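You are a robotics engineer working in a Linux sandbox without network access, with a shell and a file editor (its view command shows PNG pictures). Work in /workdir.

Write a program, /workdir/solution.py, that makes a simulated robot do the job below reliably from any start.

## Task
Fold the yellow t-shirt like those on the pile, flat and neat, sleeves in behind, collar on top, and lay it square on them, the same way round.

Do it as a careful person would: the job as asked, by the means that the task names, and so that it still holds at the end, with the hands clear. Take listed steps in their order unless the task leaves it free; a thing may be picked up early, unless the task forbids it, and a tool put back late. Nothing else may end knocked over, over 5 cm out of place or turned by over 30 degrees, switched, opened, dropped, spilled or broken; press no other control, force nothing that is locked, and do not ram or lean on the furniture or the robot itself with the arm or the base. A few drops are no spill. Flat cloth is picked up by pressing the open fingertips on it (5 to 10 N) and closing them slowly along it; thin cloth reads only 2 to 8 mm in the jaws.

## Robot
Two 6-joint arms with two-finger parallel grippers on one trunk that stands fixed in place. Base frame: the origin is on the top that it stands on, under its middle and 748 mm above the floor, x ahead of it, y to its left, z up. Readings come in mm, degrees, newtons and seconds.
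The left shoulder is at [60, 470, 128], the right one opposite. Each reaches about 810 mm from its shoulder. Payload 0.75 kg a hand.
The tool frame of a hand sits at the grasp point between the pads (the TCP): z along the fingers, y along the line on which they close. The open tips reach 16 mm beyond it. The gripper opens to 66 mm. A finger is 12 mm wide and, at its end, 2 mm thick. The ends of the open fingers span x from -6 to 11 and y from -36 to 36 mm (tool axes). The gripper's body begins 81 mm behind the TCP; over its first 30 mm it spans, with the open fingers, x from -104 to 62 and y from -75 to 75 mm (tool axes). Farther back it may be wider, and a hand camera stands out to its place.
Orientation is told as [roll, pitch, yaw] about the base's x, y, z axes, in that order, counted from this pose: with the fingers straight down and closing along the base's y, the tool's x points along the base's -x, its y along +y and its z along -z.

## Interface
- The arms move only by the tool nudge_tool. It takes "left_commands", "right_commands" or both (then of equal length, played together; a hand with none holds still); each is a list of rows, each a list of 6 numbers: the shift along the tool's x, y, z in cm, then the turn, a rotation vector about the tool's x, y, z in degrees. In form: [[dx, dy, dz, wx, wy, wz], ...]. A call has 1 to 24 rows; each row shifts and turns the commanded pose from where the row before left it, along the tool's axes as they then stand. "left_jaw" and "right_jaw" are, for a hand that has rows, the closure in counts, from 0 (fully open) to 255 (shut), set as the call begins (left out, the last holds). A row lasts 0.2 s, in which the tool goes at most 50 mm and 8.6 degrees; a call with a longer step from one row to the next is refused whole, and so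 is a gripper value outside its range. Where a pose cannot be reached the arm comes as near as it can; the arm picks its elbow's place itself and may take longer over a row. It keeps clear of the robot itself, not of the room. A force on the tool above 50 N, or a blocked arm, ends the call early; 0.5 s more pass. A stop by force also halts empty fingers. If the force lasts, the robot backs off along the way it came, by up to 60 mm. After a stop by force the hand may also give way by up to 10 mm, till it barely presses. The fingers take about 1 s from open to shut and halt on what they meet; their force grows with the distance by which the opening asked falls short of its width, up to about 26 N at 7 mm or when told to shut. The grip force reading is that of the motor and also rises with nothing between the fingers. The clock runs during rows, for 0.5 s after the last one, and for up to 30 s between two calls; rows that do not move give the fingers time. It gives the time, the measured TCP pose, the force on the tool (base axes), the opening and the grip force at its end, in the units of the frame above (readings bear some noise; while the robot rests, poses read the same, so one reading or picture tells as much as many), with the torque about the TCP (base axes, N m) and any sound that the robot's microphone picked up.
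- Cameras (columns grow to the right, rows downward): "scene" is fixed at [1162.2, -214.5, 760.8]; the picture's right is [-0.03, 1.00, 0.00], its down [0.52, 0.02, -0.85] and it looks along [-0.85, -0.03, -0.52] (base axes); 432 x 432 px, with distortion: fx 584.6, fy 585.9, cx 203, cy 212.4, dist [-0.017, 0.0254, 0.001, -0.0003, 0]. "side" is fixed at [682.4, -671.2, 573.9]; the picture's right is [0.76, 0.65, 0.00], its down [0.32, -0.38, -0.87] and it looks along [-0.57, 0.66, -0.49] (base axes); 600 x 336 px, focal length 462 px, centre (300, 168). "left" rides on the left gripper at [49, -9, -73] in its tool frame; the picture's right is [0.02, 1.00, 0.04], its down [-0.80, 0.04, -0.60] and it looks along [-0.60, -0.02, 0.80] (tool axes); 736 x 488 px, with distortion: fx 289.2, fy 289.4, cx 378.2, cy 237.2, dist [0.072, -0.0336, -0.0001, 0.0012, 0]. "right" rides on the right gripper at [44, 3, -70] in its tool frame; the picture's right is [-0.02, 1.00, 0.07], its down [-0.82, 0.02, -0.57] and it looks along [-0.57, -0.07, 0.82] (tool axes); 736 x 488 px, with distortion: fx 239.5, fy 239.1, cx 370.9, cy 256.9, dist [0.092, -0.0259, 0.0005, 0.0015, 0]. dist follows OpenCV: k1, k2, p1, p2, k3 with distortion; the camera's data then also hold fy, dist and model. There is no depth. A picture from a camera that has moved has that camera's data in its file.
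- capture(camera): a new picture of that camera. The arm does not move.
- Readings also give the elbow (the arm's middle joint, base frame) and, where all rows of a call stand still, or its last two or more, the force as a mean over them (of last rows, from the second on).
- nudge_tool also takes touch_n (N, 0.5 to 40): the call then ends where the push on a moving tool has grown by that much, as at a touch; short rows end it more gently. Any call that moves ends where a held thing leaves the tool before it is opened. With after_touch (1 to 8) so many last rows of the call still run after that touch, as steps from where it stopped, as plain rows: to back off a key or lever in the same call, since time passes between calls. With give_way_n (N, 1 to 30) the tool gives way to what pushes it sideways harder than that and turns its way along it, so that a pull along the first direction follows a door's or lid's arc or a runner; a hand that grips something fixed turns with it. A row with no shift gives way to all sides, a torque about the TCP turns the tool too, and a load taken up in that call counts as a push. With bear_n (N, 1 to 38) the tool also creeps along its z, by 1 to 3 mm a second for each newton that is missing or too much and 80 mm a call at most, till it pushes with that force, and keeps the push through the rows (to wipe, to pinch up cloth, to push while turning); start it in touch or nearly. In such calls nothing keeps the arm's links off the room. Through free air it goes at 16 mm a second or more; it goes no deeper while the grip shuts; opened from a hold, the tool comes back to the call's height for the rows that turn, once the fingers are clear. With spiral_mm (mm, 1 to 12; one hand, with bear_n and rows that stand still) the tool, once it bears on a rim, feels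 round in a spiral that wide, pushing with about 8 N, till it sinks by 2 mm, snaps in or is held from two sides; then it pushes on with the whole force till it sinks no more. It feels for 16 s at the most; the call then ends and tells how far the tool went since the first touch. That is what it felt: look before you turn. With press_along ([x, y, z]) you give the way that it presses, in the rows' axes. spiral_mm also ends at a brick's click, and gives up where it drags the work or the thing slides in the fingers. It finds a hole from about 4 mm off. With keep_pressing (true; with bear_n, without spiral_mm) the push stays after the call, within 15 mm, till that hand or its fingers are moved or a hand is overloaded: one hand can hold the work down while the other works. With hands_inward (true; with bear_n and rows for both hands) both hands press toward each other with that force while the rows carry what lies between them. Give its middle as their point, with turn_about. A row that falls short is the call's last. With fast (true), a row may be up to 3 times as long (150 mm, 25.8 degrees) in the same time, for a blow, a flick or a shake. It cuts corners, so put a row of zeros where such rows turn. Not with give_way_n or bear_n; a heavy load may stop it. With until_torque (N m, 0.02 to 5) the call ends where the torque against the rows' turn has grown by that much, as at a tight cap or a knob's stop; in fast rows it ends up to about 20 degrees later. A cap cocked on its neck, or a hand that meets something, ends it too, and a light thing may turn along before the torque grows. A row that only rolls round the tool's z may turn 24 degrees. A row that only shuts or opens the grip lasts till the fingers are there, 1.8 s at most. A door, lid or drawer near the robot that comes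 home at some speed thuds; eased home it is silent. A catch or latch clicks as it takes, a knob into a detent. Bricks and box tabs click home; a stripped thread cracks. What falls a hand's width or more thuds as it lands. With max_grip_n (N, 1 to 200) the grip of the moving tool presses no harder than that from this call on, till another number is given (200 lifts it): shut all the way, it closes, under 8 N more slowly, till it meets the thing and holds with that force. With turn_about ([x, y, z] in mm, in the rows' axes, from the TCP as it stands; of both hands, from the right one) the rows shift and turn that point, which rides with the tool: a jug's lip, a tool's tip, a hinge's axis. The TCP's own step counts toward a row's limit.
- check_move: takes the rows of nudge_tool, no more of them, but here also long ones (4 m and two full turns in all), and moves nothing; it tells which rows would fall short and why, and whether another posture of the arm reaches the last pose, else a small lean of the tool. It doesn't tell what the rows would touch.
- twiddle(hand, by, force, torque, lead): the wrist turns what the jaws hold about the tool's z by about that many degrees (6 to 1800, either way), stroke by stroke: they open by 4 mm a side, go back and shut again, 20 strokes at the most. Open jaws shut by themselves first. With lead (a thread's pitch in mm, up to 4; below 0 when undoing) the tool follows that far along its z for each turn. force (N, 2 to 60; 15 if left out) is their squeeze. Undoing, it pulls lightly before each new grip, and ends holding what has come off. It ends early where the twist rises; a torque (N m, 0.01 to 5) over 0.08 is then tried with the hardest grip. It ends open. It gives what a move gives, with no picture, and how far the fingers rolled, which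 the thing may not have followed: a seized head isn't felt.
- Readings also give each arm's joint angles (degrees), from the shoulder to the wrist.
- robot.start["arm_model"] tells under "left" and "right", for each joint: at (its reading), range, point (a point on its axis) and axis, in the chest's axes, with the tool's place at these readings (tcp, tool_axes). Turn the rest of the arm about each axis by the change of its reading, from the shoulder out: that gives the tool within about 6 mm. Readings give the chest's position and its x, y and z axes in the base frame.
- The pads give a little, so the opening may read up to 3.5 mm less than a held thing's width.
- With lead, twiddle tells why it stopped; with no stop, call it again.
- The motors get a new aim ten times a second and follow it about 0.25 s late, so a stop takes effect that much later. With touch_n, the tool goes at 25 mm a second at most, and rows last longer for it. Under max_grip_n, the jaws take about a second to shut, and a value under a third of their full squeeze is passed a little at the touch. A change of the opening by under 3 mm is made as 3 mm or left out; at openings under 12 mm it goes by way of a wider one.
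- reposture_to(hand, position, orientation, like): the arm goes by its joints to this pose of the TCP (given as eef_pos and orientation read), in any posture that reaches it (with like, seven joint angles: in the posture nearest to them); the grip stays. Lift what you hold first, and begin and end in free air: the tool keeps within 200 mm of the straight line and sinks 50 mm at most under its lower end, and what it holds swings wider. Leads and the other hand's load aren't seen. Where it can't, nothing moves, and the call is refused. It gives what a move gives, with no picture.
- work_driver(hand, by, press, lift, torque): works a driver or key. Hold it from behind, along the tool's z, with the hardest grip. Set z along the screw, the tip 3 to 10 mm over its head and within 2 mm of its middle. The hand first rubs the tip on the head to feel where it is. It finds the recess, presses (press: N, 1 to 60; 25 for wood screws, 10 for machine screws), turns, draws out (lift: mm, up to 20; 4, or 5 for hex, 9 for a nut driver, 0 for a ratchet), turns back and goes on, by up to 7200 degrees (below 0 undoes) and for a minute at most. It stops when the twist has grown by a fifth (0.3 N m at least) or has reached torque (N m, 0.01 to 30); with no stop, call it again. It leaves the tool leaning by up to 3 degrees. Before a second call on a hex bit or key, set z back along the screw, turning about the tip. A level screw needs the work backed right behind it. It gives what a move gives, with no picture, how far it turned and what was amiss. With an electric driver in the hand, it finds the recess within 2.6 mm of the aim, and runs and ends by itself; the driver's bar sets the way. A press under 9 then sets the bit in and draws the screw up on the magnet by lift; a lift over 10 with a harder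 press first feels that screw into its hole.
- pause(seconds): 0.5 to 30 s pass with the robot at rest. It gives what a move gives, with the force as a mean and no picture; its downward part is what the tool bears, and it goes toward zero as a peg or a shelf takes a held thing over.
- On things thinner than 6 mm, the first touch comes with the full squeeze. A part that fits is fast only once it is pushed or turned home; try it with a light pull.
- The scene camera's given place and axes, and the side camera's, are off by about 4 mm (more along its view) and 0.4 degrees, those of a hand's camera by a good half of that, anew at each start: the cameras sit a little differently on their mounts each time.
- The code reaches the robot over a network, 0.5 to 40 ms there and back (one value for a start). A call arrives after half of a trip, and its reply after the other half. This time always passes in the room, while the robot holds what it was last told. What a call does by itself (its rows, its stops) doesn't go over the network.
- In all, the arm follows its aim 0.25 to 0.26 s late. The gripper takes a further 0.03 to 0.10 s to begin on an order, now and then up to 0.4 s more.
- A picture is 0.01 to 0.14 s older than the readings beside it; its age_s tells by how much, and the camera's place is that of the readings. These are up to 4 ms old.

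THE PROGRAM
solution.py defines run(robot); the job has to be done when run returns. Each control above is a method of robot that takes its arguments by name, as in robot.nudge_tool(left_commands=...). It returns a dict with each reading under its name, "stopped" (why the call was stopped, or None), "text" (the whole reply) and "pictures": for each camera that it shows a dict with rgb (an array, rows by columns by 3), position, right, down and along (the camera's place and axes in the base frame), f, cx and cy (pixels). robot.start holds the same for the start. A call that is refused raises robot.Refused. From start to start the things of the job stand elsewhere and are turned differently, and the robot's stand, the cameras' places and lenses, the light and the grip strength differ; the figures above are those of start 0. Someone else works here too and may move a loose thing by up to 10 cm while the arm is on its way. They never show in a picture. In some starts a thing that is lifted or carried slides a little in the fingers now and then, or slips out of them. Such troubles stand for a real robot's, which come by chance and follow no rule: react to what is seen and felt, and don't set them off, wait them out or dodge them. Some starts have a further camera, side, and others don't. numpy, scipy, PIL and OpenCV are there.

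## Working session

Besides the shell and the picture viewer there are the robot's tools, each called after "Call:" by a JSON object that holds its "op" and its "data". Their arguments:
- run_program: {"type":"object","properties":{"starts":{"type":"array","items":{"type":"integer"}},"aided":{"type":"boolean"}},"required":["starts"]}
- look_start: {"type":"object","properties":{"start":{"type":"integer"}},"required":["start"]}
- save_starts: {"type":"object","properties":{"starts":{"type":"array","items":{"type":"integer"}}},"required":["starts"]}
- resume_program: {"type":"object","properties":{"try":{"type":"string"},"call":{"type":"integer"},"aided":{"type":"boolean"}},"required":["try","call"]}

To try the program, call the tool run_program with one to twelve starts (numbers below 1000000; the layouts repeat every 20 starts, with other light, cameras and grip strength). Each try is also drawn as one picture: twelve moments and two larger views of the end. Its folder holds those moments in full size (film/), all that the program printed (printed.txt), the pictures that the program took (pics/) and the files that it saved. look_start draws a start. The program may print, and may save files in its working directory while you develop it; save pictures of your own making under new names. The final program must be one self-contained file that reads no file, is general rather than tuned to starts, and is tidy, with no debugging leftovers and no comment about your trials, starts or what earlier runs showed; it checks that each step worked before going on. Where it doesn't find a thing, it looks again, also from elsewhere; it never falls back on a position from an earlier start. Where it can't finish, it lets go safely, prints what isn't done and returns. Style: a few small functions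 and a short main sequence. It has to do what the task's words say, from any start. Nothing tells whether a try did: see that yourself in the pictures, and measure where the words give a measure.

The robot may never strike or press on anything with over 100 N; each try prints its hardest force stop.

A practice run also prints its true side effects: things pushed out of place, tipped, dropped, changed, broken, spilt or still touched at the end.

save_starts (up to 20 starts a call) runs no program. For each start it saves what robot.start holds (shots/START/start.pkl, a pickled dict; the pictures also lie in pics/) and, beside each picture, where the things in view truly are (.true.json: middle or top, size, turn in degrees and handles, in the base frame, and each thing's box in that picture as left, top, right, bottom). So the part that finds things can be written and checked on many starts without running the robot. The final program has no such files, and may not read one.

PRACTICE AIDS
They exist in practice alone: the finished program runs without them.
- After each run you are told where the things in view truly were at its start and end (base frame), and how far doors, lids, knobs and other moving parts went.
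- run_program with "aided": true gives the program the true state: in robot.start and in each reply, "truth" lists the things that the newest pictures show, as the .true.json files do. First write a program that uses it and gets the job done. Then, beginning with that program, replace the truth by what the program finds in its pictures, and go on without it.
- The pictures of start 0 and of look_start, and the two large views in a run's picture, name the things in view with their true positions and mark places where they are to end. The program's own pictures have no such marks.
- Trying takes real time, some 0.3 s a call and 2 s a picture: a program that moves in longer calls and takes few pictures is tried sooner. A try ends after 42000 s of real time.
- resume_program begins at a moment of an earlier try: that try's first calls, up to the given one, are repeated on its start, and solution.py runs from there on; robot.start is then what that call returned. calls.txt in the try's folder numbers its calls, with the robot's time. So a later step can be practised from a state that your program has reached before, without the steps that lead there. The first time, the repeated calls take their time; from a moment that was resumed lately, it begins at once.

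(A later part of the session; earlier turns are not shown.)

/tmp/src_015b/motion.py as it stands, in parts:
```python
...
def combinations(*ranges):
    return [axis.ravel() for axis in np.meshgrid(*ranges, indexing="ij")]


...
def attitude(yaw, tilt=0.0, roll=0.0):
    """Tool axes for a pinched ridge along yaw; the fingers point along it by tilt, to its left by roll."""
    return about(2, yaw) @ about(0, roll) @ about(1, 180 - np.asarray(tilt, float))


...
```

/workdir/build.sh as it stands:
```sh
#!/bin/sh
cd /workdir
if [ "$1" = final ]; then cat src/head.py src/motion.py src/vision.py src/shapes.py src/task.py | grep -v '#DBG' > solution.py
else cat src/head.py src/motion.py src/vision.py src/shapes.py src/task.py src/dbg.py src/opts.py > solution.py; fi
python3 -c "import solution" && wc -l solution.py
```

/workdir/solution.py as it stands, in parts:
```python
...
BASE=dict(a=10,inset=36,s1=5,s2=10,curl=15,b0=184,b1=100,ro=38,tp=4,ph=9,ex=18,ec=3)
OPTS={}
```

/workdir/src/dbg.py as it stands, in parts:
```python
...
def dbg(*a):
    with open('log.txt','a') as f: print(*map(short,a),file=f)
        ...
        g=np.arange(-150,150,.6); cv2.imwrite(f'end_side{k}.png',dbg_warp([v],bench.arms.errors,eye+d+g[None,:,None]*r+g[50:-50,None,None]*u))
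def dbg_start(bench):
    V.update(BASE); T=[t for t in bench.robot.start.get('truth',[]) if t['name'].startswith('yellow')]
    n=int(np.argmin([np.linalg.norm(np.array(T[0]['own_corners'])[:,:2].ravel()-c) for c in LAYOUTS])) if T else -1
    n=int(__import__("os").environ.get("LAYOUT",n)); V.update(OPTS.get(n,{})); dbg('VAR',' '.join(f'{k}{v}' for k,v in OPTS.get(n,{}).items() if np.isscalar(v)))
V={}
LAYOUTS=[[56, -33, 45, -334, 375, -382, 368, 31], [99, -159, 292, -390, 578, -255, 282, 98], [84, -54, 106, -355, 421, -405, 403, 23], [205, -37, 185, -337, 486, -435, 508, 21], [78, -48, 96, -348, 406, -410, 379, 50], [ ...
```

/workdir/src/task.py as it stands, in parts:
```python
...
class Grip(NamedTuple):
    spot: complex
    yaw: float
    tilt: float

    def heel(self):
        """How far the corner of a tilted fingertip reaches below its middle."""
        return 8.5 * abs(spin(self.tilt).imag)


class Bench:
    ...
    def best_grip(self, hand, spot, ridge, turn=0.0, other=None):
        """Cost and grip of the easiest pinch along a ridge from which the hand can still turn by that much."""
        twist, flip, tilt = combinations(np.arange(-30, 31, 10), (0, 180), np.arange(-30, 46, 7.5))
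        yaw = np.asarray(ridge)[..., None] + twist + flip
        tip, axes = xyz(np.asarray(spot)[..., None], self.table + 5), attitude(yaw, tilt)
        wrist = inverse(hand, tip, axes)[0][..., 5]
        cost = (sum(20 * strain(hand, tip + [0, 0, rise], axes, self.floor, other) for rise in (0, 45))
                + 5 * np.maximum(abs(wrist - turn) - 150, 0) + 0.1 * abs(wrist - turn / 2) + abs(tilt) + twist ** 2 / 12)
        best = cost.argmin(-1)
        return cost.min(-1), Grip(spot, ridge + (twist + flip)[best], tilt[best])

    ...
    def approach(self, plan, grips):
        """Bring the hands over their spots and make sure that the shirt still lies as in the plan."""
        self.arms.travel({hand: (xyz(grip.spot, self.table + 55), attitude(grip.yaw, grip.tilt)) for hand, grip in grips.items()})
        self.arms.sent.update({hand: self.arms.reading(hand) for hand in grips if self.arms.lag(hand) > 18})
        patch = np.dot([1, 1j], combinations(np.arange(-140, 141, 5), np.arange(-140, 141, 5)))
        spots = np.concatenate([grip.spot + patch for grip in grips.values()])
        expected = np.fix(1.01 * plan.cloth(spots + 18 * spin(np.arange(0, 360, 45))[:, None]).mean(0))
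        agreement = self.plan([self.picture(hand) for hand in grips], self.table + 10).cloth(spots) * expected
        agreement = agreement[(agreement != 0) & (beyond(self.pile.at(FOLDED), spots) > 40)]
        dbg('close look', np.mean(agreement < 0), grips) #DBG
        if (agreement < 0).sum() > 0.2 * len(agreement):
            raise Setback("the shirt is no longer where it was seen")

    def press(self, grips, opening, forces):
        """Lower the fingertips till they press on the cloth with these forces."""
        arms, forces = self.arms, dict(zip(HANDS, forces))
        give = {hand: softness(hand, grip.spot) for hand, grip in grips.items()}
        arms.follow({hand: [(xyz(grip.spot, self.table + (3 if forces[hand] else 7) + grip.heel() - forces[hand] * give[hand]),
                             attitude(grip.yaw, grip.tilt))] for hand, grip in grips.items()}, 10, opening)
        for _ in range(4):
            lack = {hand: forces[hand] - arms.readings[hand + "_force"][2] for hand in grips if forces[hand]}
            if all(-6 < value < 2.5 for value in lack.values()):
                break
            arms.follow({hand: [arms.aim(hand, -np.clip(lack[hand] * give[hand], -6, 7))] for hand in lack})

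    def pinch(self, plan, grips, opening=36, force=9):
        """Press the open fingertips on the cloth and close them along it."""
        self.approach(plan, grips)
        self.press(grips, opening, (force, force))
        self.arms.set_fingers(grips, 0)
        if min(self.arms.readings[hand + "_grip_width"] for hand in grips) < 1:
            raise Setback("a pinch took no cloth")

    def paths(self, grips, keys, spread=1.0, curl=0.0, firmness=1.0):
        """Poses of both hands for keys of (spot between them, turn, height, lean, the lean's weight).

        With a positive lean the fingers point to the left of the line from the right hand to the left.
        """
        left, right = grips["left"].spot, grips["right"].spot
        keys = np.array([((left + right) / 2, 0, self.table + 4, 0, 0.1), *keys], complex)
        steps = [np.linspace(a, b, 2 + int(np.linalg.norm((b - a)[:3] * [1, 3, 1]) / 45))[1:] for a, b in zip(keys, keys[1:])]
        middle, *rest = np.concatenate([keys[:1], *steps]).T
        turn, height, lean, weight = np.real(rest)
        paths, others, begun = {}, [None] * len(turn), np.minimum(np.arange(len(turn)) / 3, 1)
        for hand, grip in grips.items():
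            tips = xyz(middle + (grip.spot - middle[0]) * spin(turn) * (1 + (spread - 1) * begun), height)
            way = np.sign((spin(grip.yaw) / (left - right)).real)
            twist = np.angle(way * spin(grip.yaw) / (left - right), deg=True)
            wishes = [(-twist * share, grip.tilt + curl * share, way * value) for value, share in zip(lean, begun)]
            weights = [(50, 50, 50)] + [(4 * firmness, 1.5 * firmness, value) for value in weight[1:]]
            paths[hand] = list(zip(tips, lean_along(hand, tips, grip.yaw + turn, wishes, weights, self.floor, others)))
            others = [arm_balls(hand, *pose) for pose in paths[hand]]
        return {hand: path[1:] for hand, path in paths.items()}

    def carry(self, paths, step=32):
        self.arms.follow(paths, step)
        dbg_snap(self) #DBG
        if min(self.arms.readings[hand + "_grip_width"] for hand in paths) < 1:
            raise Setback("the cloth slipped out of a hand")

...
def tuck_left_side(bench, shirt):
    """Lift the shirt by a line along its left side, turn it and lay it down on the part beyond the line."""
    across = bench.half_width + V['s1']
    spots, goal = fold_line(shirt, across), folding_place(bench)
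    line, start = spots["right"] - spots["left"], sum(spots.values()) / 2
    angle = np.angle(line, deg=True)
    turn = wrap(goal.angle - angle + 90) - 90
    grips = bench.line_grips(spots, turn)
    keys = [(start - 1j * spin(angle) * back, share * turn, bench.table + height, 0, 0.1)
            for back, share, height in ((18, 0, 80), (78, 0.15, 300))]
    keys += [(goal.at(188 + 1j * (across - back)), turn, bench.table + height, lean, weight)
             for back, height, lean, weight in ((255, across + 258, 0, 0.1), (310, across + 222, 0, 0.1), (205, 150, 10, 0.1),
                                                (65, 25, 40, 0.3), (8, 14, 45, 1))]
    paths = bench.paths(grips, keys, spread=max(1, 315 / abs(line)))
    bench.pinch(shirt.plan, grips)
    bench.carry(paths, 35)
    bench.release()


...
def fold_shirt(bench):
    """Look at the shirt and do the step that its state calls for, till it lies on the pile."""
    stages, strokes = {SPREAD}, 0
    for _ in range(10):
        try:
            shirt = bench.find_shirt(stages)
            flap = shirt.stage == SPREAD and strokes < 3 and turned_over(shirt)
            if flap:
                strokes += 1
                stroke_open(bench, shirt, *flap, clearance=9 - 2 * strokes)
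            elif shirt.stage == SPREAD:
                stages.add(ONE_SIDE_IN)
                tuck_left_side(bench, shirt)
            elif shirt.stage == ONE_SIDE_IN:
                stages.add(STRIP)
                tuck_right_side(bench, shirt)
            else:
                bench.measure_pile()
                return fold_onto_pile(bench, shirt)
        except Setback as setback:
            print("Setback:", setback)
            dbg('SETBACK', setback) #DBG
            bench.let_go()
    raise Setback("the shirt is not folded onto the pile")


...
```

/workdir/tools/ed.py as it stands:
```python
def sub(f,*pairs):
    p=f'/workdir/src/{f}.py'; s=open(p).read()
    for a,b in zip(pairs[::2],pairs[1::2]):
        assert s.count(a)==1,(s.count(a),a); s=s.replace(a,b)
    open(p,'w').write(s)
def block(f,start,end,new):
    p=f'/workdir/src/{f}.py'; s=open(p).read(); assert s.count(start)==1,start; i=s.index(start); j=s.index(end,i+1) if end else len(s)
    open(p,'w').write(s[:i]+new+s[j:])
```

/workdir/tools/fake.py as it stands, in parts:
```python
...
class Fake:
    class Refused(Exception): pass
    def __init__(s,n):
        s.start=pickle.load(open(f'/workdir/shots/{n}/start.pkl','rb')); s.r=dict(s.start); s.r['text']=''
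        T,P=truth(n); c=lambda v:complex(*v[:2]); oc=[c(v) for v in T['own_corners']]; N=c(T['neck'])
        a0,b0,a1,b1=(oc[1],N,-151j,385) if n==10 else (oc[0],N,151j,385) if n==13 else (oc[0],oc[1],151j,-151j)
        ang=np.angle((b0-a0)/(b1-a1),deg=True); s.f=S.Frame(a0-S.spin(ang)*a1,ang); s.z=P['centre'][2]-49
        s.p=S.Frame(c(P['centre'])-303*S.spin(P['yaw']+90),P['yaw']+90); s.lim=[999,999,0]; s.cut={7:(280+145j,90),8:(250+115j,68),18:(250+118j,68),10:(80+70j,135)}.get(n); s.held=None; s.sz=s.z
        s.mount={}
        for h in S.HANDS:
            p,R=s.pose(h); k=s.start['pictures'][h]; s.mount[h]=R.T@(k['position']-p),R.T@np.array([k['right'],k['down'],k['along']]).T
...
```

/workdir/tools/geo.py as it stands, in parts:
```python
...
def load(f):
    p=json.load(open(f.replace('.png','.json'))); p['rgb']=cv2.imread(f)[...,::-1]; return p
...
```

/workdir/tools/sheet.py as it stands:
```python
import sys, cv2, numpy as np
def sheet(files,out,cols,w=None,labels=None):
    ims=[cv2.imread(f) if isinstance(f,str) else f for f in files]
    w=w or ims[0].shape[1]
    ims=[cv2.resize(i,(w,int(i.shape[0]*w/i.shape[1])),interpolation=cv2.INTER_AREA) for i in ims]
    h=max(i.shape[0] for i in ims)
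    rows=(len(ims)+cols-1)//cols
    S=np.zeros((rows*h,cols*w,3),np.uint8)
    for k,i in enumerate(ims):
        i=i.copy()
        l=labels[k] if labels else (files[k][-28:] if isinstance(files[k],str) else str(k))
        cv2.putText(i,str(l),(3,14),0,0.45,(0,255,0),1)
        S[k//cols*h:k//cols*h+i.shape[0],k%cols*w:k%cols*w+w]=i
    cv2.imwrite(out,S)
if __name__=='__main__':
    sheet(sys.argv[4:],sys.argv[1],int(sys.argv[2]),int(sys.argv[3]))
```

View /workdir/view/b.png

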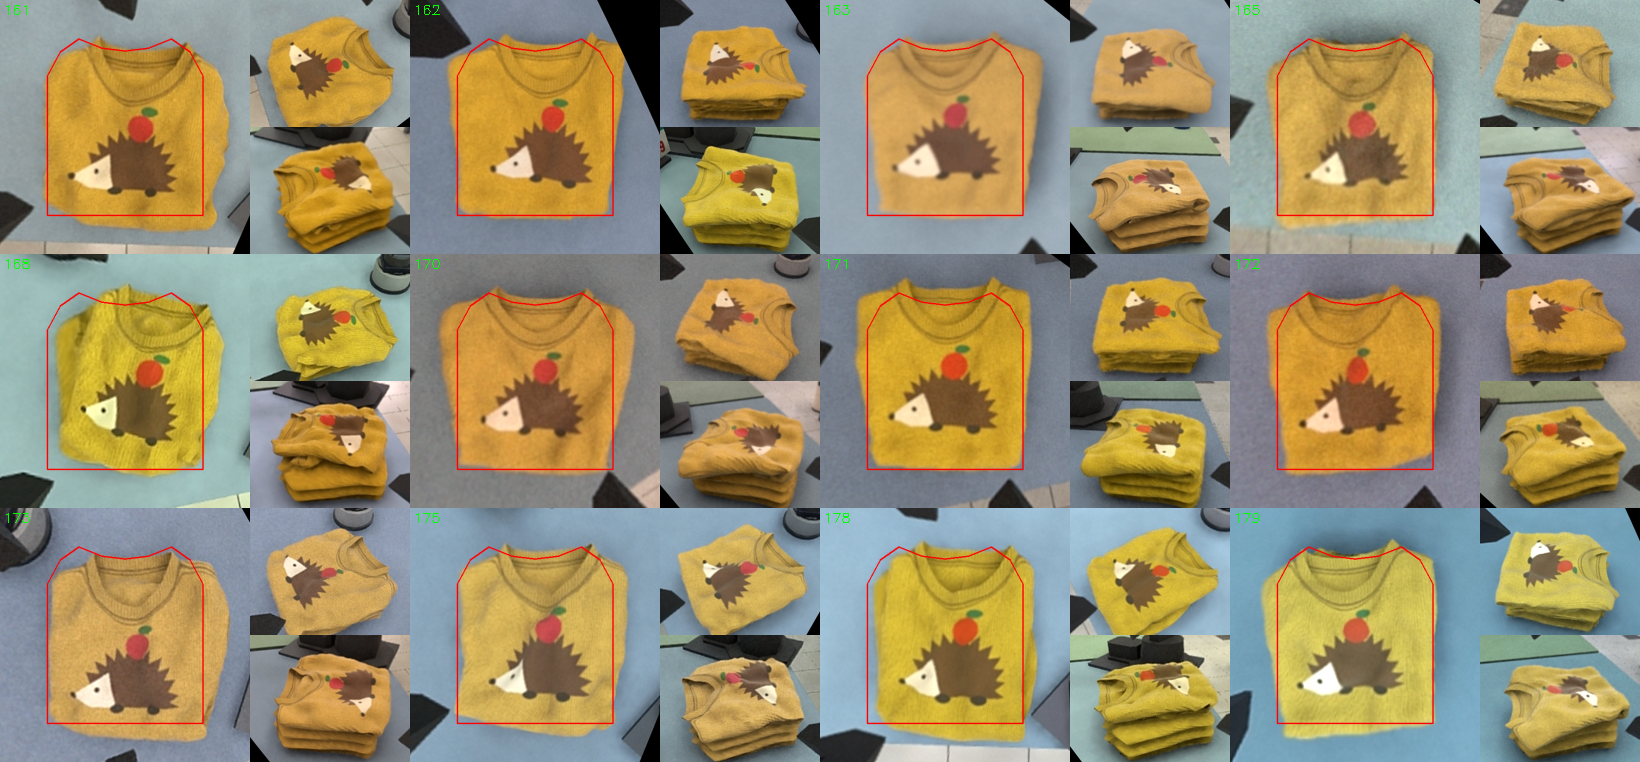

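```bash
cd /workdir && for n in 161 162 168 170 173 175 178; do echo == $n; grep -hE '^(edges|line|strip|place|flap)' runs/016_start$n/log.txt | uniq | cut -c1-100; done; cat > tools/allplans.py <<'EOF'
import sys,glob,re,cv2; sys.path.insert(0,'/workdir/tools')
from sheet import sheet
ims=[];L=[]
for n in sys.argv[2:]:
    d=glob.glob(f'/workdir/runs/{sys.argv[1]}_start{n}')[0]
    lines=[l for l in open(d+'/log.txt') if re.match('shirt|pile|close|SETB',l)]; k=0; fs=[]
    for l,nx in zip(lines,lines[1:]+['']):
        if l[:4] in('shir','pile'): k+=1
        if l.startswith('shirt') and not nx.startswith('shirt'): fs.append(f'{d}/plan{k:02d}_shirt.png')
    for k,f in enumerate(fs[-3:]): ims.append(cv2.imread(f)); L.append(f'{n}.{k}')
sheet(ims,'/workdir/view/a.png',6,270,L)
EOF
python3 tools/allplans.py 016 161 168 170 173 175 178
```

```text
== 161
edges 0 (262,-0)
line [(29,81) (349,90)]
place (303,-150) -105.0 117.0
edges 1 (260,-9) [57.5 74.5 71.5]
line [(36,-90) (347,-97)]
edges 2 (258,1) [72.5 85.5 83.5] [80.5 84.5 94.5]
edges 2 (259,1) [73.5 86.5 83.5] [79.5 85.5 94.5]
strip 1.50 3.5 0.50
== 162
edges 0 (255,-0)
edges 0 (255,-3)
flap (347,52) 7.2 40.3
line [(27,76) (325,51)]
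place (285,-150) -105.0 96.9
edges 1 (259,-6) [69.5 78.5 86.5]
line [(30,-87) (346,-94)]
edges 2 (259,-6) [80.5 85.5 88.5] [81.5 81.5 90.5]
edges 2 (261,-6) [80.5 85.5 88.5] [82.5 81.5 88.5]
strip 5.5 1.50 -6.5
== 168
edges 0 (259,-4)
edges 0 (258,-4)
flap (267,129) 51.5 92.9
edges 0 (264,0)
line [(37,75) (352,81)]
place (339,-150) -105.0 115.3
edges 1 (268,4) [ nan 59.5 61.5]
line [(62,-87) (348,-94)]
edges 2 (261,5) [76.5 79.5 75.5] [78.5 64.5 76.5]
strip -3.5 -12.5 -1.50
== 170
edges 0 (263,-1)
edges 0 (262,-2)
flap (69,75) 124.8 88.8
edges 0 (261,-1)
line [(40,76) (349,87)]
place (267,-186) -112.5 121.1
edges 1 (257,-4) [60.5 73.5 89.5]
line [(31,-88) (342,-95)]
edges 2 (263,2) [79.5 83.5 94.5] [71.5 85.5 87.5]
edges 2 (263,3) [79.5 83.5 96.5] [73.5 85.5 86.5]
strip 6.5 4.5 -5.5
== 173
edges 0 (263,-0)
line [(29,80) (350,89)]
place (321,-96) -90.0 30.7
edges 1 (257,-12) [55.5 65.5 74.5]
edges 1 (257,-11) [55.5 65.5 73.5]
line [(43,-87) (348,-95)]
edges 2 (254,4) [59.5 87.5 82.5] [77.5 80.5 87.5]
strip 2.5 3.5 0.50
== 175
edges 0 (264,5)
line [(27,80) (347,88)]
place (357,-114) -97.5 87.3
edges 1 (260,-11) [50.5 70.5 78.5]
line [(39,-88) (348,-95)]
edges 2 (259,-2) [64.5 84.5 80.5] [71.5 82.5 93.5]
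strip 1.50 2.5 -2.5
== 178
edges 0 (261,-2)
flap (270,142) 58.8 84.1
edges 0 (260,0)
line [(34,82) (349,86)]
place (267,-132) -97.5 41.0
edges 1 (262,-8) [48.5 65.5 67.5]
line [(46,-89) (348,-96)]
edges 2 (260,2) [56.5 78.5 81.5] [73.5 69.5 77.5]
edges 2 (261,2) [55.5 78.5 80.5] [73.5 70.5 78.5]
strip -1.50 -9.5 -0.50
```

View /workdir/view/a.png

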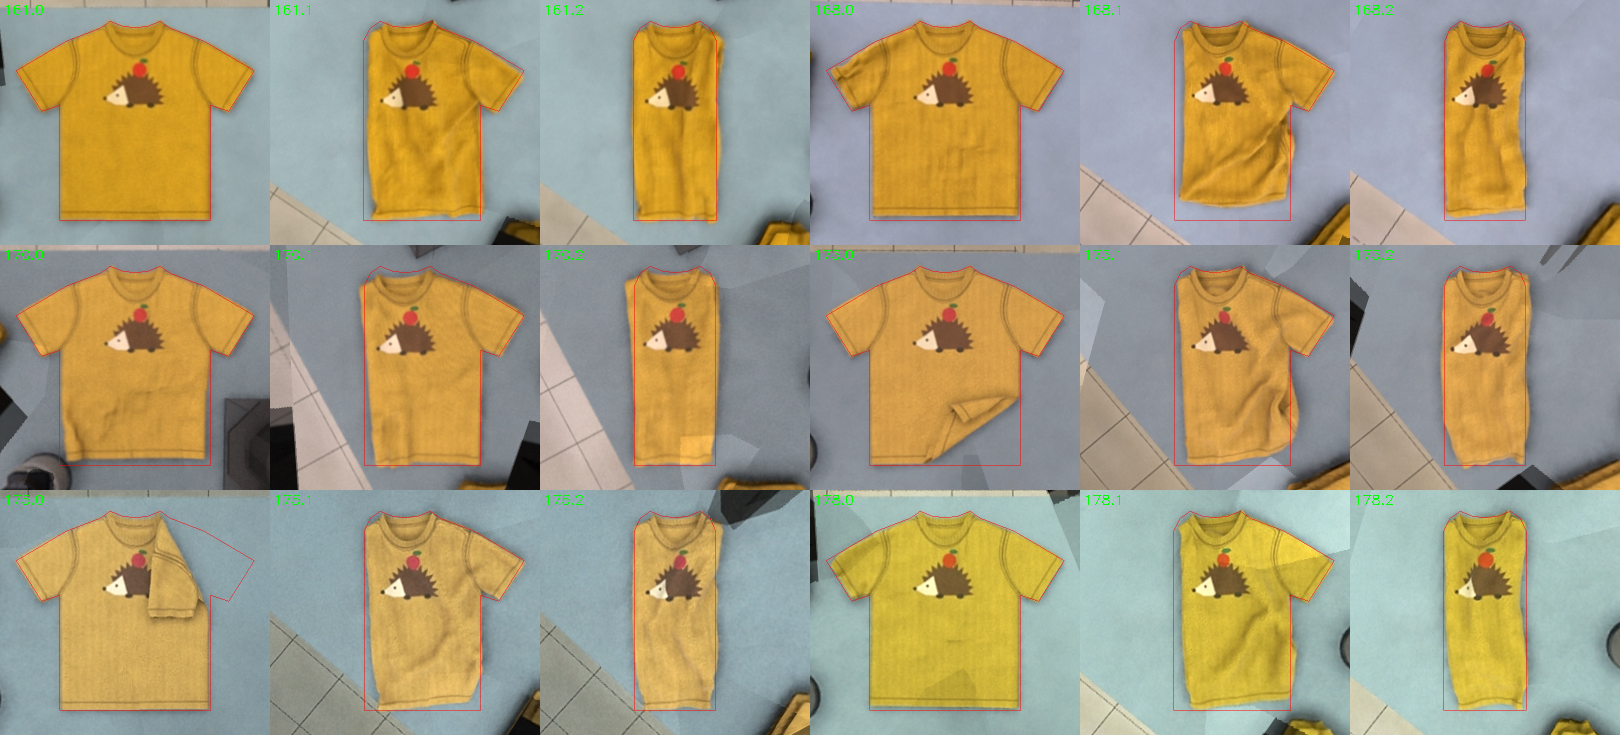

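```bash
cd /workdir && for n in 161 168 173 175 178 170 171 163; do echo == $n; awk '/^place/{f=1} f{print} /^edges 1/{exit}' runs/016_start$n/log.txt | grep -E 'leans|close|   T|w [0-9]\.[0-9]|cost' | cut -c1-210; done
```

```text
== 161
cost 111.5
left leans [[-15 -30 -15] [-30 -30 -30] [-30 -30 -52] [-30 -30 -45] [-30 -7 -30] [-30 0 15] [-30 -7 15] [-30 -30 15] [-30 -30 7] [-30 -22 7] [-37 -7 7]] strain 0.00
right leans [[7 -7 0] [7 -7 -15] [7 -22 -15] [7 -7 -7] [7 -7 0] [7 -7 0] [7 -7 0] [7 -7 7] [7 -7 15] [7 -7 37] [7 -7 37]] strain 0.00
close look 0.00 {left:[(167,-189) 71.6 -30.0] right:[(406,24) 211.6 -7.5]}
[222] t121.8 l [ 167 -189  -19] e [ 4 -3 14] 2 Fz 7.9 w 3.9 | r [406  24 -17] e [ 4  2 12] 1 Fz 13.3 w 6.0 | 
[307] t127.1 l [123 -42 308] e [  5  -3 -15] 2 Fz -1.6 w 2.4 | r [ 399 -203  308] e [ 3  4 -8] 1 Fz 3.2 w 3.0 | 
[375] t132.5 l [204  55 188] e [-1  2  2] 1 Fz -1.9 w 1.8 | r [ 121 -255  188] e [-1  0  0] 1 Fz 0.9 w 3.0 | 
[417] t136.1 l [425  -5   4] e [-1  0  4] 0 Fz -0.1 w 1.8 | r [ 342 -314    4] e [0 1 1] 1 Fz 0.8 w 3.0 | 
   T {own_corners:[[388.0 12.0 -7.0] [227.0 60.0 3.0] [81.0 -187.0 2.0] [254.0 -238.0 -8.0]] neck:[263.0 -337.0 -4.0] top_z:25.0}
== 168
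cost 111.4
left leans [[-15 -30 -15] [-30 -30 -30] [-30 -30 -52] [-30 -30 -45] [-30 -7 -30] [-30 0 15] [-30 -15 22] [-30 -30 15] [-30 -30 15] [-30 -22 15] [-37 -7 15]] strain 0.00
right leans [[-7 7 7] [-7 15 22] [-7 22 22] [-7 7 15] [-7 7 0] [-7 0 -7] [0 7 -30] [-7 7 -30] [-7 7 -30] [-7 7 -37] [-7 7 -37]] strain 0.00
close look 0.00 {left:[(178,-186) 72.1 -30.0] right:[(412,26) 52.1 7.5]}
[347] t146.8 l [ 178 -186  -21] e [ 1 -7 19] 2 Fz 10.1 w 2.8 | r [412  26  -7] e [-1  5  9] 1 Fz 9.2 w 3.4 | 
[408] t152.1 l [143 -41 309] e [ 0 -5 -4] 1 Fz -0.2 w 2.2 | r [ 416 -199  309] e [ 5  2 -7] 1 Fz 3.4 w 3.1 | 
[470] t157.4 l [227  56 205] e [0 0 7] 1 Fz -1.9 w 2.2 | r [ 145 -249  205] e [-1 -1  1] 1 Fz 1.6 w 3.1 | 
[515] t161.1 l [458  -6   6] e [3 3 5] 1 Fz 0.4 w 2.2 | r [ 376 -311    6] e [-1  1  1] 1 Fz 0.2 w 3.1 | 
   T {own_corners:[[401.0 11.0 -1.00] [263.0 35.0 -6.0] [104.0 -184.0 0.00] [265.0 -244.0 -5.0]] neck:[300.0 -319.0 -6.0] top_z:35.0}
== 173
cost 105.4
left leans [[-7 -22 -7] [-30 -22 -30] [-30 -22 -45] [-30 -22 -37] [-30 -22 -37] [-30 0 -22] [-30 0 -15] [-30 -15 -15] [-30 -22 -15] [-30 -22 -15] [-30 -7 -15]] strain 0.00
right leans [[0 7 0] [0 15 0] [0 22 7] [0 7 15] [0 7 7] [0 7 7] [0 7 -15] [0 7 -15] [0 7 -15] [0 7 -37] [0 7 -37]] strain 0.00
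close look 0.00 {left:[(150,-178) 70.4 -22.5] right:[(395,30) 40.4 7.5]}
[237] t118.0 l [ 150 -178  -19] e [ 3 -3 10] 1 Fz 5.8 w 2.3 | r [395  30 -15] e [ 5  5 12] 2 Fz 12.0 w 3.4 | 
[320] t123.4 l [106 -35 311] e [ 3 -3 -9] 1 Fz 2.1 w 2.3 | r [ 388 -188  311] e [ 2  2 -6] 1 Fz 3.5 w 3.4 | 
[380] t128.7 l [216  76 129] e [-1 -1  6] 1 Fz 0.5 w 2.3 | r [ 216 -244  129] e [4 0 2] 1 Fz 1.9 w 3.2 | 
[414] t131.5 l [399  76   5] e [ 1  3 -2] 1 Fz 0.2 w 2.3 | r [ 399 -244    5] e [1 1 1] 0 Fz 0.3 w 3.2 | 
   T {own_corners:[[345.0 82.0 -7.0] [200.0 51.0 -7.0] [113.0 -187.0 4.0] [280.0 -205.0 -7.0]] neck:[330.0 -283.0 -3.0] top_z:33.0}
== 175
cost 111.9
left leans [[-7 -30 -7] [-30 -30 -30] [-30 -30 -45] [-30 -30 -45] [-30 -15 -37] [-30 7 0] [-30 -7 15] [-30 -22 7] [-30 -30 7] [-30 -30 7] [-37 -15 7]] strain 0.00
right leans [[0 -7 0] [0 -15 0] [0 -15 -15] [0 -7 -15] [0 -7 -7] [0 -7 -7] [0 -7 0] [0 -7 7] [0 -7 15] [0 -7 37] [0 -7 37]] strain 0.00
close look 0.00 {left:[(155,-191) 69.2 -30.0] right:[(403,11) 219.2 -7.5]}
[235] t115.5 l [ 155 -191  -19] e [ 3 -6 16] 2 Fz 10.6 w 1.9 | r [403  11  -8] e [1 2 6] 1 Fz 9.1 w 4.8 | 
[323] t121.1 l [133 -32 315] e [ 1 -4 -6] 1 Fz 2.6 w 1.9 | r [ 402 -206  315] e [ 4  3 -6] 1 Fz 4.4 w 4.1 | 
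[384] t126.5 l [252  73 161] e [-2  0  7] 1 Fz 0.6 w 1.9 | r [ 210 -244  161] e [0 2 2] 1 Fz 1.0 w 4.1 | 
[425] t129.8 l [457  46   9] e [-1  0  4] 0 Fz 0.3 w 1.9 | r [ 416 -271    9] e [0 0 2] 1 Fz 0.4 w 4.1 | 
   T {own_corners:[[412.0 62.0 -8.0] [304.0 55.0 -8.0] [135.0 -168.0 -1.00] [309.0 -212.0 -5.0]] neck:[336.0 -293.0 -6.0] top_z:23.0}
== 178
cost 104.8
left leans [[-15 -22 -7] [-30 -22 -30] [-30 -22 -45] [-30 -22 -37] [-30 -22 -37] [-22 0 -22] [-30 0 -15] [-30 -15 -15] [-30 -15 -15] [-30 -15 -15] [-30 0 -15]] strain 0.00
right leans [[0 -15 0] [0 -15 -7] [0 -22 -15] [0 -7 -7] [0 -7 0] [0 -7 0] [0 -7 0] [0 -7 7] [0 -7 15] [0 -7 37] [0 -7 37]] strain 0.00
close look 0.00 {left:[(161,-164) 70.8 -22.5] right:[(399,42) 220.8 -7.5]}
[262] t148.4 l [ 161 -164  -17] e [-1 -2 14] 1 Fz 7.5 w 2.2 | r [399  42 -10] e [6 3 7] 1 Fz 10.3 w 3.7 | 
[338] t153.7 l [ 99 -40 308] e [ 1 -3 -8] 1 Fz 4.1 w 2.2 | r [ 380 -183  308] e [ 4  5 -7] 1 Fz 3.1 w 3.3 | 
[396] t159.1 l [173  51 140] e [0 0 8] 1 Fz 1.0 w 2.2 | r [ 132 -261  140] e [2 2 3] 1 Fz 1.9 w 3.3 | 
[426] t162.0 l [368  26   4] e [1 5 5] 1 Fz 0.2 w 2.2 | r [ 327 -287    4] e [0 1 1] 1 Fz 0.8 w 3.0 | 
   T {own_corners:[[318.0 40.0 -8.0] [188.0 49.0 -8.0] [49.0 -189.0 -4.0] [229.0 -206.0 -9.0]] neck:[252.0 -312.0 -8.0] top_z:43.0}
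== 170
cost 3.3
left leans [[0 0 0] [0 0 -15] [0 0 -30] [0 0 -30] [0 0 -22] [0 7 0] [0 0 0] [0 0 0] [0 0 0] [0 0 0] [0 22 0]] strain 0.00
right leans [[0 0 0] [0 0 0] [0 0 0] [0 0 0] [0 0 0] [0 0 0] [0 0 0] [0 0 7] [0 0 15] [0 0 37] [0 0 37]] strain 0.00
close look 0.10 {left:[(73,-111) 2.1 0.00] right:[(383,-100) 182.1 0.00]}
[357] t148.1 l [  73 -111  -17] e [-2 -4 13] 1 Fz 8.4 w 4.8 | r [ 383 -100  -14] e [2 2 9] 1 Fz 10.7 w 3.5 | 
[427] t153.4 l [104  -6 313] e [-1 -1 -1] 1 Fz -2.6 w 2.4 | r [ 243 -288  313] e [ 2  2 -2] 1 Fz 1.5 w 3.4 | 
[494] t158.7 l [274  -6  91] e [-4  2  5] 0 Fz -0.2 w 2.5 | r [ 154 -297   91] e [ 0 -1  1] 1 Fz 2.1 w 3.4 | 
[532] t160.9 l [405 -60   5] e [-1  3  4] 0 Fz -0.4 w 2.5 | r [ 284 -351    5] e [-2  1  0] 0 Fz 0.3 w 3.4 | 
   T {own_corners:[[379.0 -14.0 -7.0] [247.0 58.0 2.0] [34.0 -174.0 -5.0] [220.0 -256.0 -8.0]] neck:[206.0 -340.0 -4.0] top_z:23.0}
== 171
cost 4.4
left leans [[0 0 -7] [0 0 -22] [0 0 -37] [0 0 -22] [0 0 -22] [0 0 -22] [0 0 -22] [0 0 -22] [0 0 -37] [0 0 -37]] strain 0.00
right leans [[0 0 0] [0 0 0] [0 0 -7] [0 0 0] [0 0 0] [0 0 0] [0 0 7] [0 0 15] [0 0 37] [0 0 37]] strain 0.00
close look 0.01 {left:[(92,-99) 5.7 0.00] right:[(409,-67) 185.7 0.00]}
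[253] t114.0 l [ 92 -99 -15] e [ 3 -5 13] 2 Fz 6.3 w 6.5 | r [409 -67  -6] e [3 0 4] 1 Fz 10.2 w 5.4 | 
[345] t119.4 l [ 77  14 323] e [ 4 -2  0] 1 Fz 3.5 w 3.2 | r [ 258 -247  323] e [ 5  4 -3] 1 Fz 2.1 w 3.1 | 
[414] t124.8 l [234  75  72] e [0 1 7] 2 Fz -0.7 w 3.2 | r [ 234 -243   72] e [ 0 -2  0] 1 Fz -0.2 w 3.1 | 
[444] t126.5 l [347  75  11] e [-1  1  5] 2 Fz 0.7 w 3.2 | r [ 347 -243   11] e [-2 -2 -1] 1 Fz 0.9 w 3.1 | 
   T {own_corners:[[308.0 100.0 0.00] [145.0 114.0 0.00] [51.0 -184.0 8.0] [226.0 -205.0 -1.00]] neck:[269.0 -278.0 0.00] top_z:28.0}
== 163
cost 25.4
left leans [[0 15 0] [7 15 -15] [7 15 -37] [7 15 -30] [7 15 -22] [7 15 -22] [7 15 -22] [7 15 -22] [7 15 -22] [7 15 -30] [7 15 -30]] strain 0.00
right leans [[0 7 0] [0 7 0] [0 7 15] [0 7 7] [0 7 0] [0 0 -7] [7 7 -45] [0 7 -37] [0 7 -37] [0 7 -37] [0 7 -37]] strain 0.00
close look 0.01 {left:[(231,-108) -11.8 15.0] right:[(545,-118) -1.75 7.5]}
[207] t112.8 l [ 231 -108  -11] e [ 5 -1  7] 1 Fz 12.0 w 5.3 | r [ 545 -118  -12] e [5 0 8] 1 Fz 9.9 w 5.3 | 
[283] t118.2 l [163 -25 312] e [  2  -6 -15] 2 Fz 2.5 w 4.6 | r [ 355 -274  312] e [ 5  0 -6] 1 Fz 2.0 w 3.0 | 
[350] t123.5 l [171  52 143] e [ 1  1 -1] 1 Fz 1.4 w 4.3 | r [ 130 -261  143] e [ 1 -2  0] 1 Fz 1.8 w 3.0 | 
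[382] t126.5 l [366  26   7] e [-1  2 -4] 1 Fz 0.5 w 4.6 | r [ 325 -286    7] e [ 0 -2  1] 0 Fz 1.0 w 3.0 | 
   T {own_corners:[[335.0 62.0 -2.0] [157.0 83.0 -3.0] [35.0 -206.0 -3.0] [206.0 -229.0 -4.0]] neck:[250.0 -316.0 -3.0] top_z:19.0}
```

Call:
{"op": "save_starts", "data": {"starts": [181,201,221,241,261,281,195,215,235,193,213,233,188,208,228,198,218,238]}}

```text
shots/181: start.pkl, pics/000_scene.true.json, pics/000_right.true.json, pics/000_left.true.json, pics/000_side.true.json
shots/201: start.pkl, pics/000_scene.true.json, pics/000_right.true.json, pics/000_left.true.json, pics/000_side.true.json
shots/221: start.pkl, pics/000_scene.true.json, pics/000_right.true.json, pics/000_left.true.json, pics/000_side.true.json
shots/241: start.pkl, pics/000_scene.true.json, pics/000_right.true.json, pics/000_left.true.json, pics/000_side.true.json
shots/261: start.pkl, pics/000_scene.true.json, pics/000_right.true.json, pics/000_left.true.json, pics/000_side.true.json
shots/281: start.pkl, pics/000_scene.true.json, pics/000_right.true.json, pics/000_left.true.json, pics/000_side.true.json
shots/195: start.pkl, pics/000_scene.true.json, pics/000_right.true.json, pics/000_left.true.json, pics/000_side.true.json
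shots/215: start.pkl, pics/000_scene.true.json, pics/000_right.true.json, pics/000_left.true.json, pics/000_side.true.json
shots/235: start.pkl, pics/000_scene.true.json, pics/000_right.true.json, pics/000_left.true.json, pics/000_side.true.json
shots/193: start.pkl, pics/000_scene.true.json, pics/000_right.true.json, pics/000_left.true.json, pics/000_side.true.json
shots/213: start.pkl, pics/000_scene.true.json, pics/000_right.true.json, pics/000_left.true.json, pics/000_side.true.json
shots/233: start.pkl, pics/000_scene.true.json, pics/000_right.true.json, pics/000_left.true.json, pics/000_side.true.json
shots/188: start.pkl, pics/000_scene.true.json, pics/000_right.true.json, pics/000_left.true.json, pics/000_side.true.json
shots/208: start.pkl, pics/000_scene.true.json, pics/000_right.true.json, pics/000_left.true.json, pics/000_side.true.json
shots/228: start.pkl, pics/000_scene.true.json, pics/000_right.true.json, pics/000_left.true.json, pics/000_side.true.json
shots/198: start.pkl, pics/000_scene.true.json, pics/000_right.true.json, pics/000_left.true.json, pics/000_side.true.json
shots/218: start.pkl, pics/000_scene.true.json, pics/000_right.true.json, pics/000_left.true.json, pics/000_side.true.json
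shots/238: start.pkl, pics/000_scene.true.json, pics/000_right.true.json, pics/000_left.true.json, pics/000_side.true.json
```

```bash
cd /workdir && cp -r src /tmp/src_016 && cat > tools/opts.py <<'EOF'
import pickle,numpy as np
def write(base,by_start):
    O={}
    for n,v in by_start.items():
        s=pickle.load(open(f'/workdir/shots/{n}/start.pkl','rb')); O[round(float(np.dot(s['pictures']['scene']['position'],[1,7,31])),1)]=v
    assert len(O)==len(by_start)
    open('/workdir/src/opts.py','w').write(f'BASE={base}\nOPTS={O}\n')
EOF
cat > /tmp/e2.py <<'EOF'
exec(open('/workdir/tools/ed.py').read()); exec(open('/workdir/tools/opts.py').read())
block('dbg','def dbg_start',None,'''def dbg_start(bench):
    o=OPTS.get(round(float(np.dot(bench.robot.start['pictures']['scene']['position'],[1,7,31])),1),{})
    V.update(BASE); V.update(o); dbg('VAR',' '.join(f'{k}{v}' for k,v in o.items() if np.isscalar(v)))
V={}
''')
sub('task','''    tilt: float

    def heel''','''    tilt: float
    roll: float = 0.0

    def heel''',
'''        twist, flip, tilt = combinations(np.arange(-30, 31, 10), (0, 180), np.arange(-30, 46, 7.5))''',
'''        twist, flip, tilt, roll = combinations(np.arange(-V['tw'], V['tw'] + 1, 10), (0, 180), np.arange(-30, 46, 7.5), np.arange(-V['rl'], V['rl'] + 1, 4) if np.ndim(spot) == 0 else [0])''',
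"self.table + 5), attitude(yaw, tilt)","self.table + 5), attitude(yaw, tilt, roll)",
"+ abs(tilt) + twist ** 2 / 12)","+ abs(tilt) + twist ** 2 / V['twc'] + roll ** 2 / 5)",
"ridge + (twist + flip)[best], tilt[best])","ridge + (twist + flip)[best], tilt[best], roll[best])",
"self.table + 55), attitude(grip.yaw, grip.tilt))","self.table + 55), attitude(*grip[1:]))",
"                             attitude(grip.yaw, grip.tilt))] for","                             attitude(*grip[1:]))] for",
"(-twist * share, grip","(-twist * share * V['ut'], grip",
'''spread=max(1, 315 / abs(line)))
    bench.pinch(shirt.plan, grips)
''','''spread=max(1, 315 / abs(line)) + V['spr'] / 320, firmness=V['fm'])
    bench.pinch(shirt.plan, grips, V['op'], V['fo'])
    for part in np.array_split(np.arange(len(paths['left']) - 4), 5) if V['snap'] else (): #DBG
        bench.carry({hand: path[:len(part)] for hand, path in paths.items()}, 35) #DBG
        paths = {hand: path[len(part):] for hand, path in paths.items()} #DBG
''',
'''            flap = shirt.stage''','''            if shirt.stage >= V['stop']: raise bench.robot.Refused('stop') #DBG
            flap = shirt.stage''')
write(dict(a=10,inset=36,s1=5,s2=10,curl=15,b0=184,b1=100,ro=38,tp=4,ph=9,ex=18,ec=3,tw=30,twc=12,rl=0,ut=1,spr=0,fm=1,op=36,fo=9,snap=0,stop=1),
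 {181:dict(snap=1),201:dict(op=54,fo=13),195:dict(op=54,fo=13,snap=1),221:dict(spr=18),215:dict(spr=18,op=54,fo=13),241:dict(tw=60,twc=2000),235:dict(tw=60,twc=2000,ut=0),193:dict(op=54,fo=13,ut=0),
  261:dict(ut=0,fm=4),213:dict(rl=8),281:dict(rl=16),233:dict(rl=16,op=26,fo=13)})
EOF
python3 /tmp/e2.py && ./build.sh && (for n in 241 281 213 233 235; do python3 tools/fake.py $n & done; wait; grep -hE 'VAR|close|SETB|strain' /tmp/fake{241,281,213,233,235}/log.txt | cut -c1-200)
```

```text
991 solution.py
Not done: stop
233 clock 135.7 cpu 22
Not done: stop
213 clock 132.5 cpu 24
Not done: stop
281 clock 138.3 cpu 25
Not done: stop
235 clock 134.5 cpu 25
Not done: stop
241 clock 141.9 cpu 26
VAR tw60 twc2000
left leans [[-15 -22 -15] [-37 -22 -30] [-37 -22 -45] [-37 -22 -37] [-37 -15 -37] [-37 7 -7] [-37 -7 7] [-37 -22 7] [-37 -22 0] [-37 -22 0] [-37 0 0]] strain 0.00
right leans [[-22 7 0] [-45 15 0] [-45 22 15] [-45 7 22] [-45 7 7] [-45 7 7] [-45 7 0] [-45 7 -7] [-45 7 -15] [-45 7 -37] [-45 7 -37]] strain 0.00
close look 0.00 {left:[(160,-191) 81.0 -22.5 0] right:[(401,19) 101.0 7.5 0]}
VAR rl16
left leans [[0 -22 -15] [-7 -22 -30] [-7 -22 -45] [-7 -22 -45] [-7 -15 -30] [-7 7 -7] [-7 -7 7] [-7 -22 7] [-7 -22 0] [-7 -22 0] [-7 0 0]] strain 0.00
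right leans [[0 -7 7] [0 -15 0] [0 -15 -15] [0 -7 -15] [0 -7 -7] [0 -7 -7] [0 -7 0] [0 -7 7] [0 -7 15] [0 -7 37] [0 -7 37]] strain 0.00
close look 0.00 {left:[(161,-193) 51.0 -22.5 -12] right:[(404,18) 221.0 -7.5 4]}
VAR rl8
left leans [[-15 -30 0] [-22 -30 -7] [-22 -30 -30] [-22 -30 -30] [-22 -22 -30] [-22 0 -22] [-22 0 -7] [-22 -15 -7] [-22 -22 -7] [-22 -22 -7] [-22 -15 -7]] strain 0.00
right leans [[-7 22 30] [-7 30 37] [-7 37 30] [-7 22 15] [-7 22 7] [-7 15 7] [-7 7 -7] [-7 22 -7] [-7 22 -15] [-7 22 -37] [-7 22 -37]] strain 0.00
close look 0.00 {left:[(152,-147) 85.6 -30.0 -8] right:[(284,145) 75.6 22.5 0]}
VAR rl16 op26 fo13
left leans [[-7 -22 0] [-7 -22 -15] [-7 -22 -30] [-7 -22 -22] [-7 -22 -22] [-7 0 -15] [-7 0 -15] [-7 -15 -15] [-7 -22 -15] [-7 -22 -15] [-7 -7 -15]] strain 0.00
right leans [[-7 30 30] [-7 30 30] [-7 37 30] [-7 22 15] [-7 22 7] [-7 15 7] [-7 7 -7] [-7 22 -7] [-7 22 -15] [-7 22 -37] [-7 22 -37]] strain 0.00
close look 0.00 {left:[(153,-148) 75.6 -22.5 -16] right:[(286,145) 75.6 22.5 0]}
VAR tw60 twc2000 ut0
left leans [[0 22 7] [0 30 22] [0 30 45] [0 22 30] [0 22 22] [0 22 30] [0 22 30] [0 22 7] [0 22 0] [7 15 0] [22 7 15]] strain 0.00
right leans [[0 7 0] [0 7 -7] [0 7 -22] [0 7 -22] [0 7 0] [0 7 0] [0 7 0] [0 7 -7] [0 7 -15] [0 7 -37] [0 7 -37]] strain 0.00
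close look 0.00 {left:[(154,-186) 269.5 22.5 0] right:[(401,17) 99.5 7.5 0]}
```

```bash
cd /workdir && python3 - <<'EOF'
exec(open('/workdir/tools/ed.py').read())
sub('task',"twist ** 2 / V['twc']","twist ** 2 / (V['twc'] if hand == 'left' and turn else 12)")
EOF
sed -i 's/if n==10 else/if n%20==10 else/; s/if n==13 else/if n%20==13 else/; s/135)}.get(n)/135)}.get(n%20)/' tools/fake.py; ./build.sh
```

```text
991 solution.py
```

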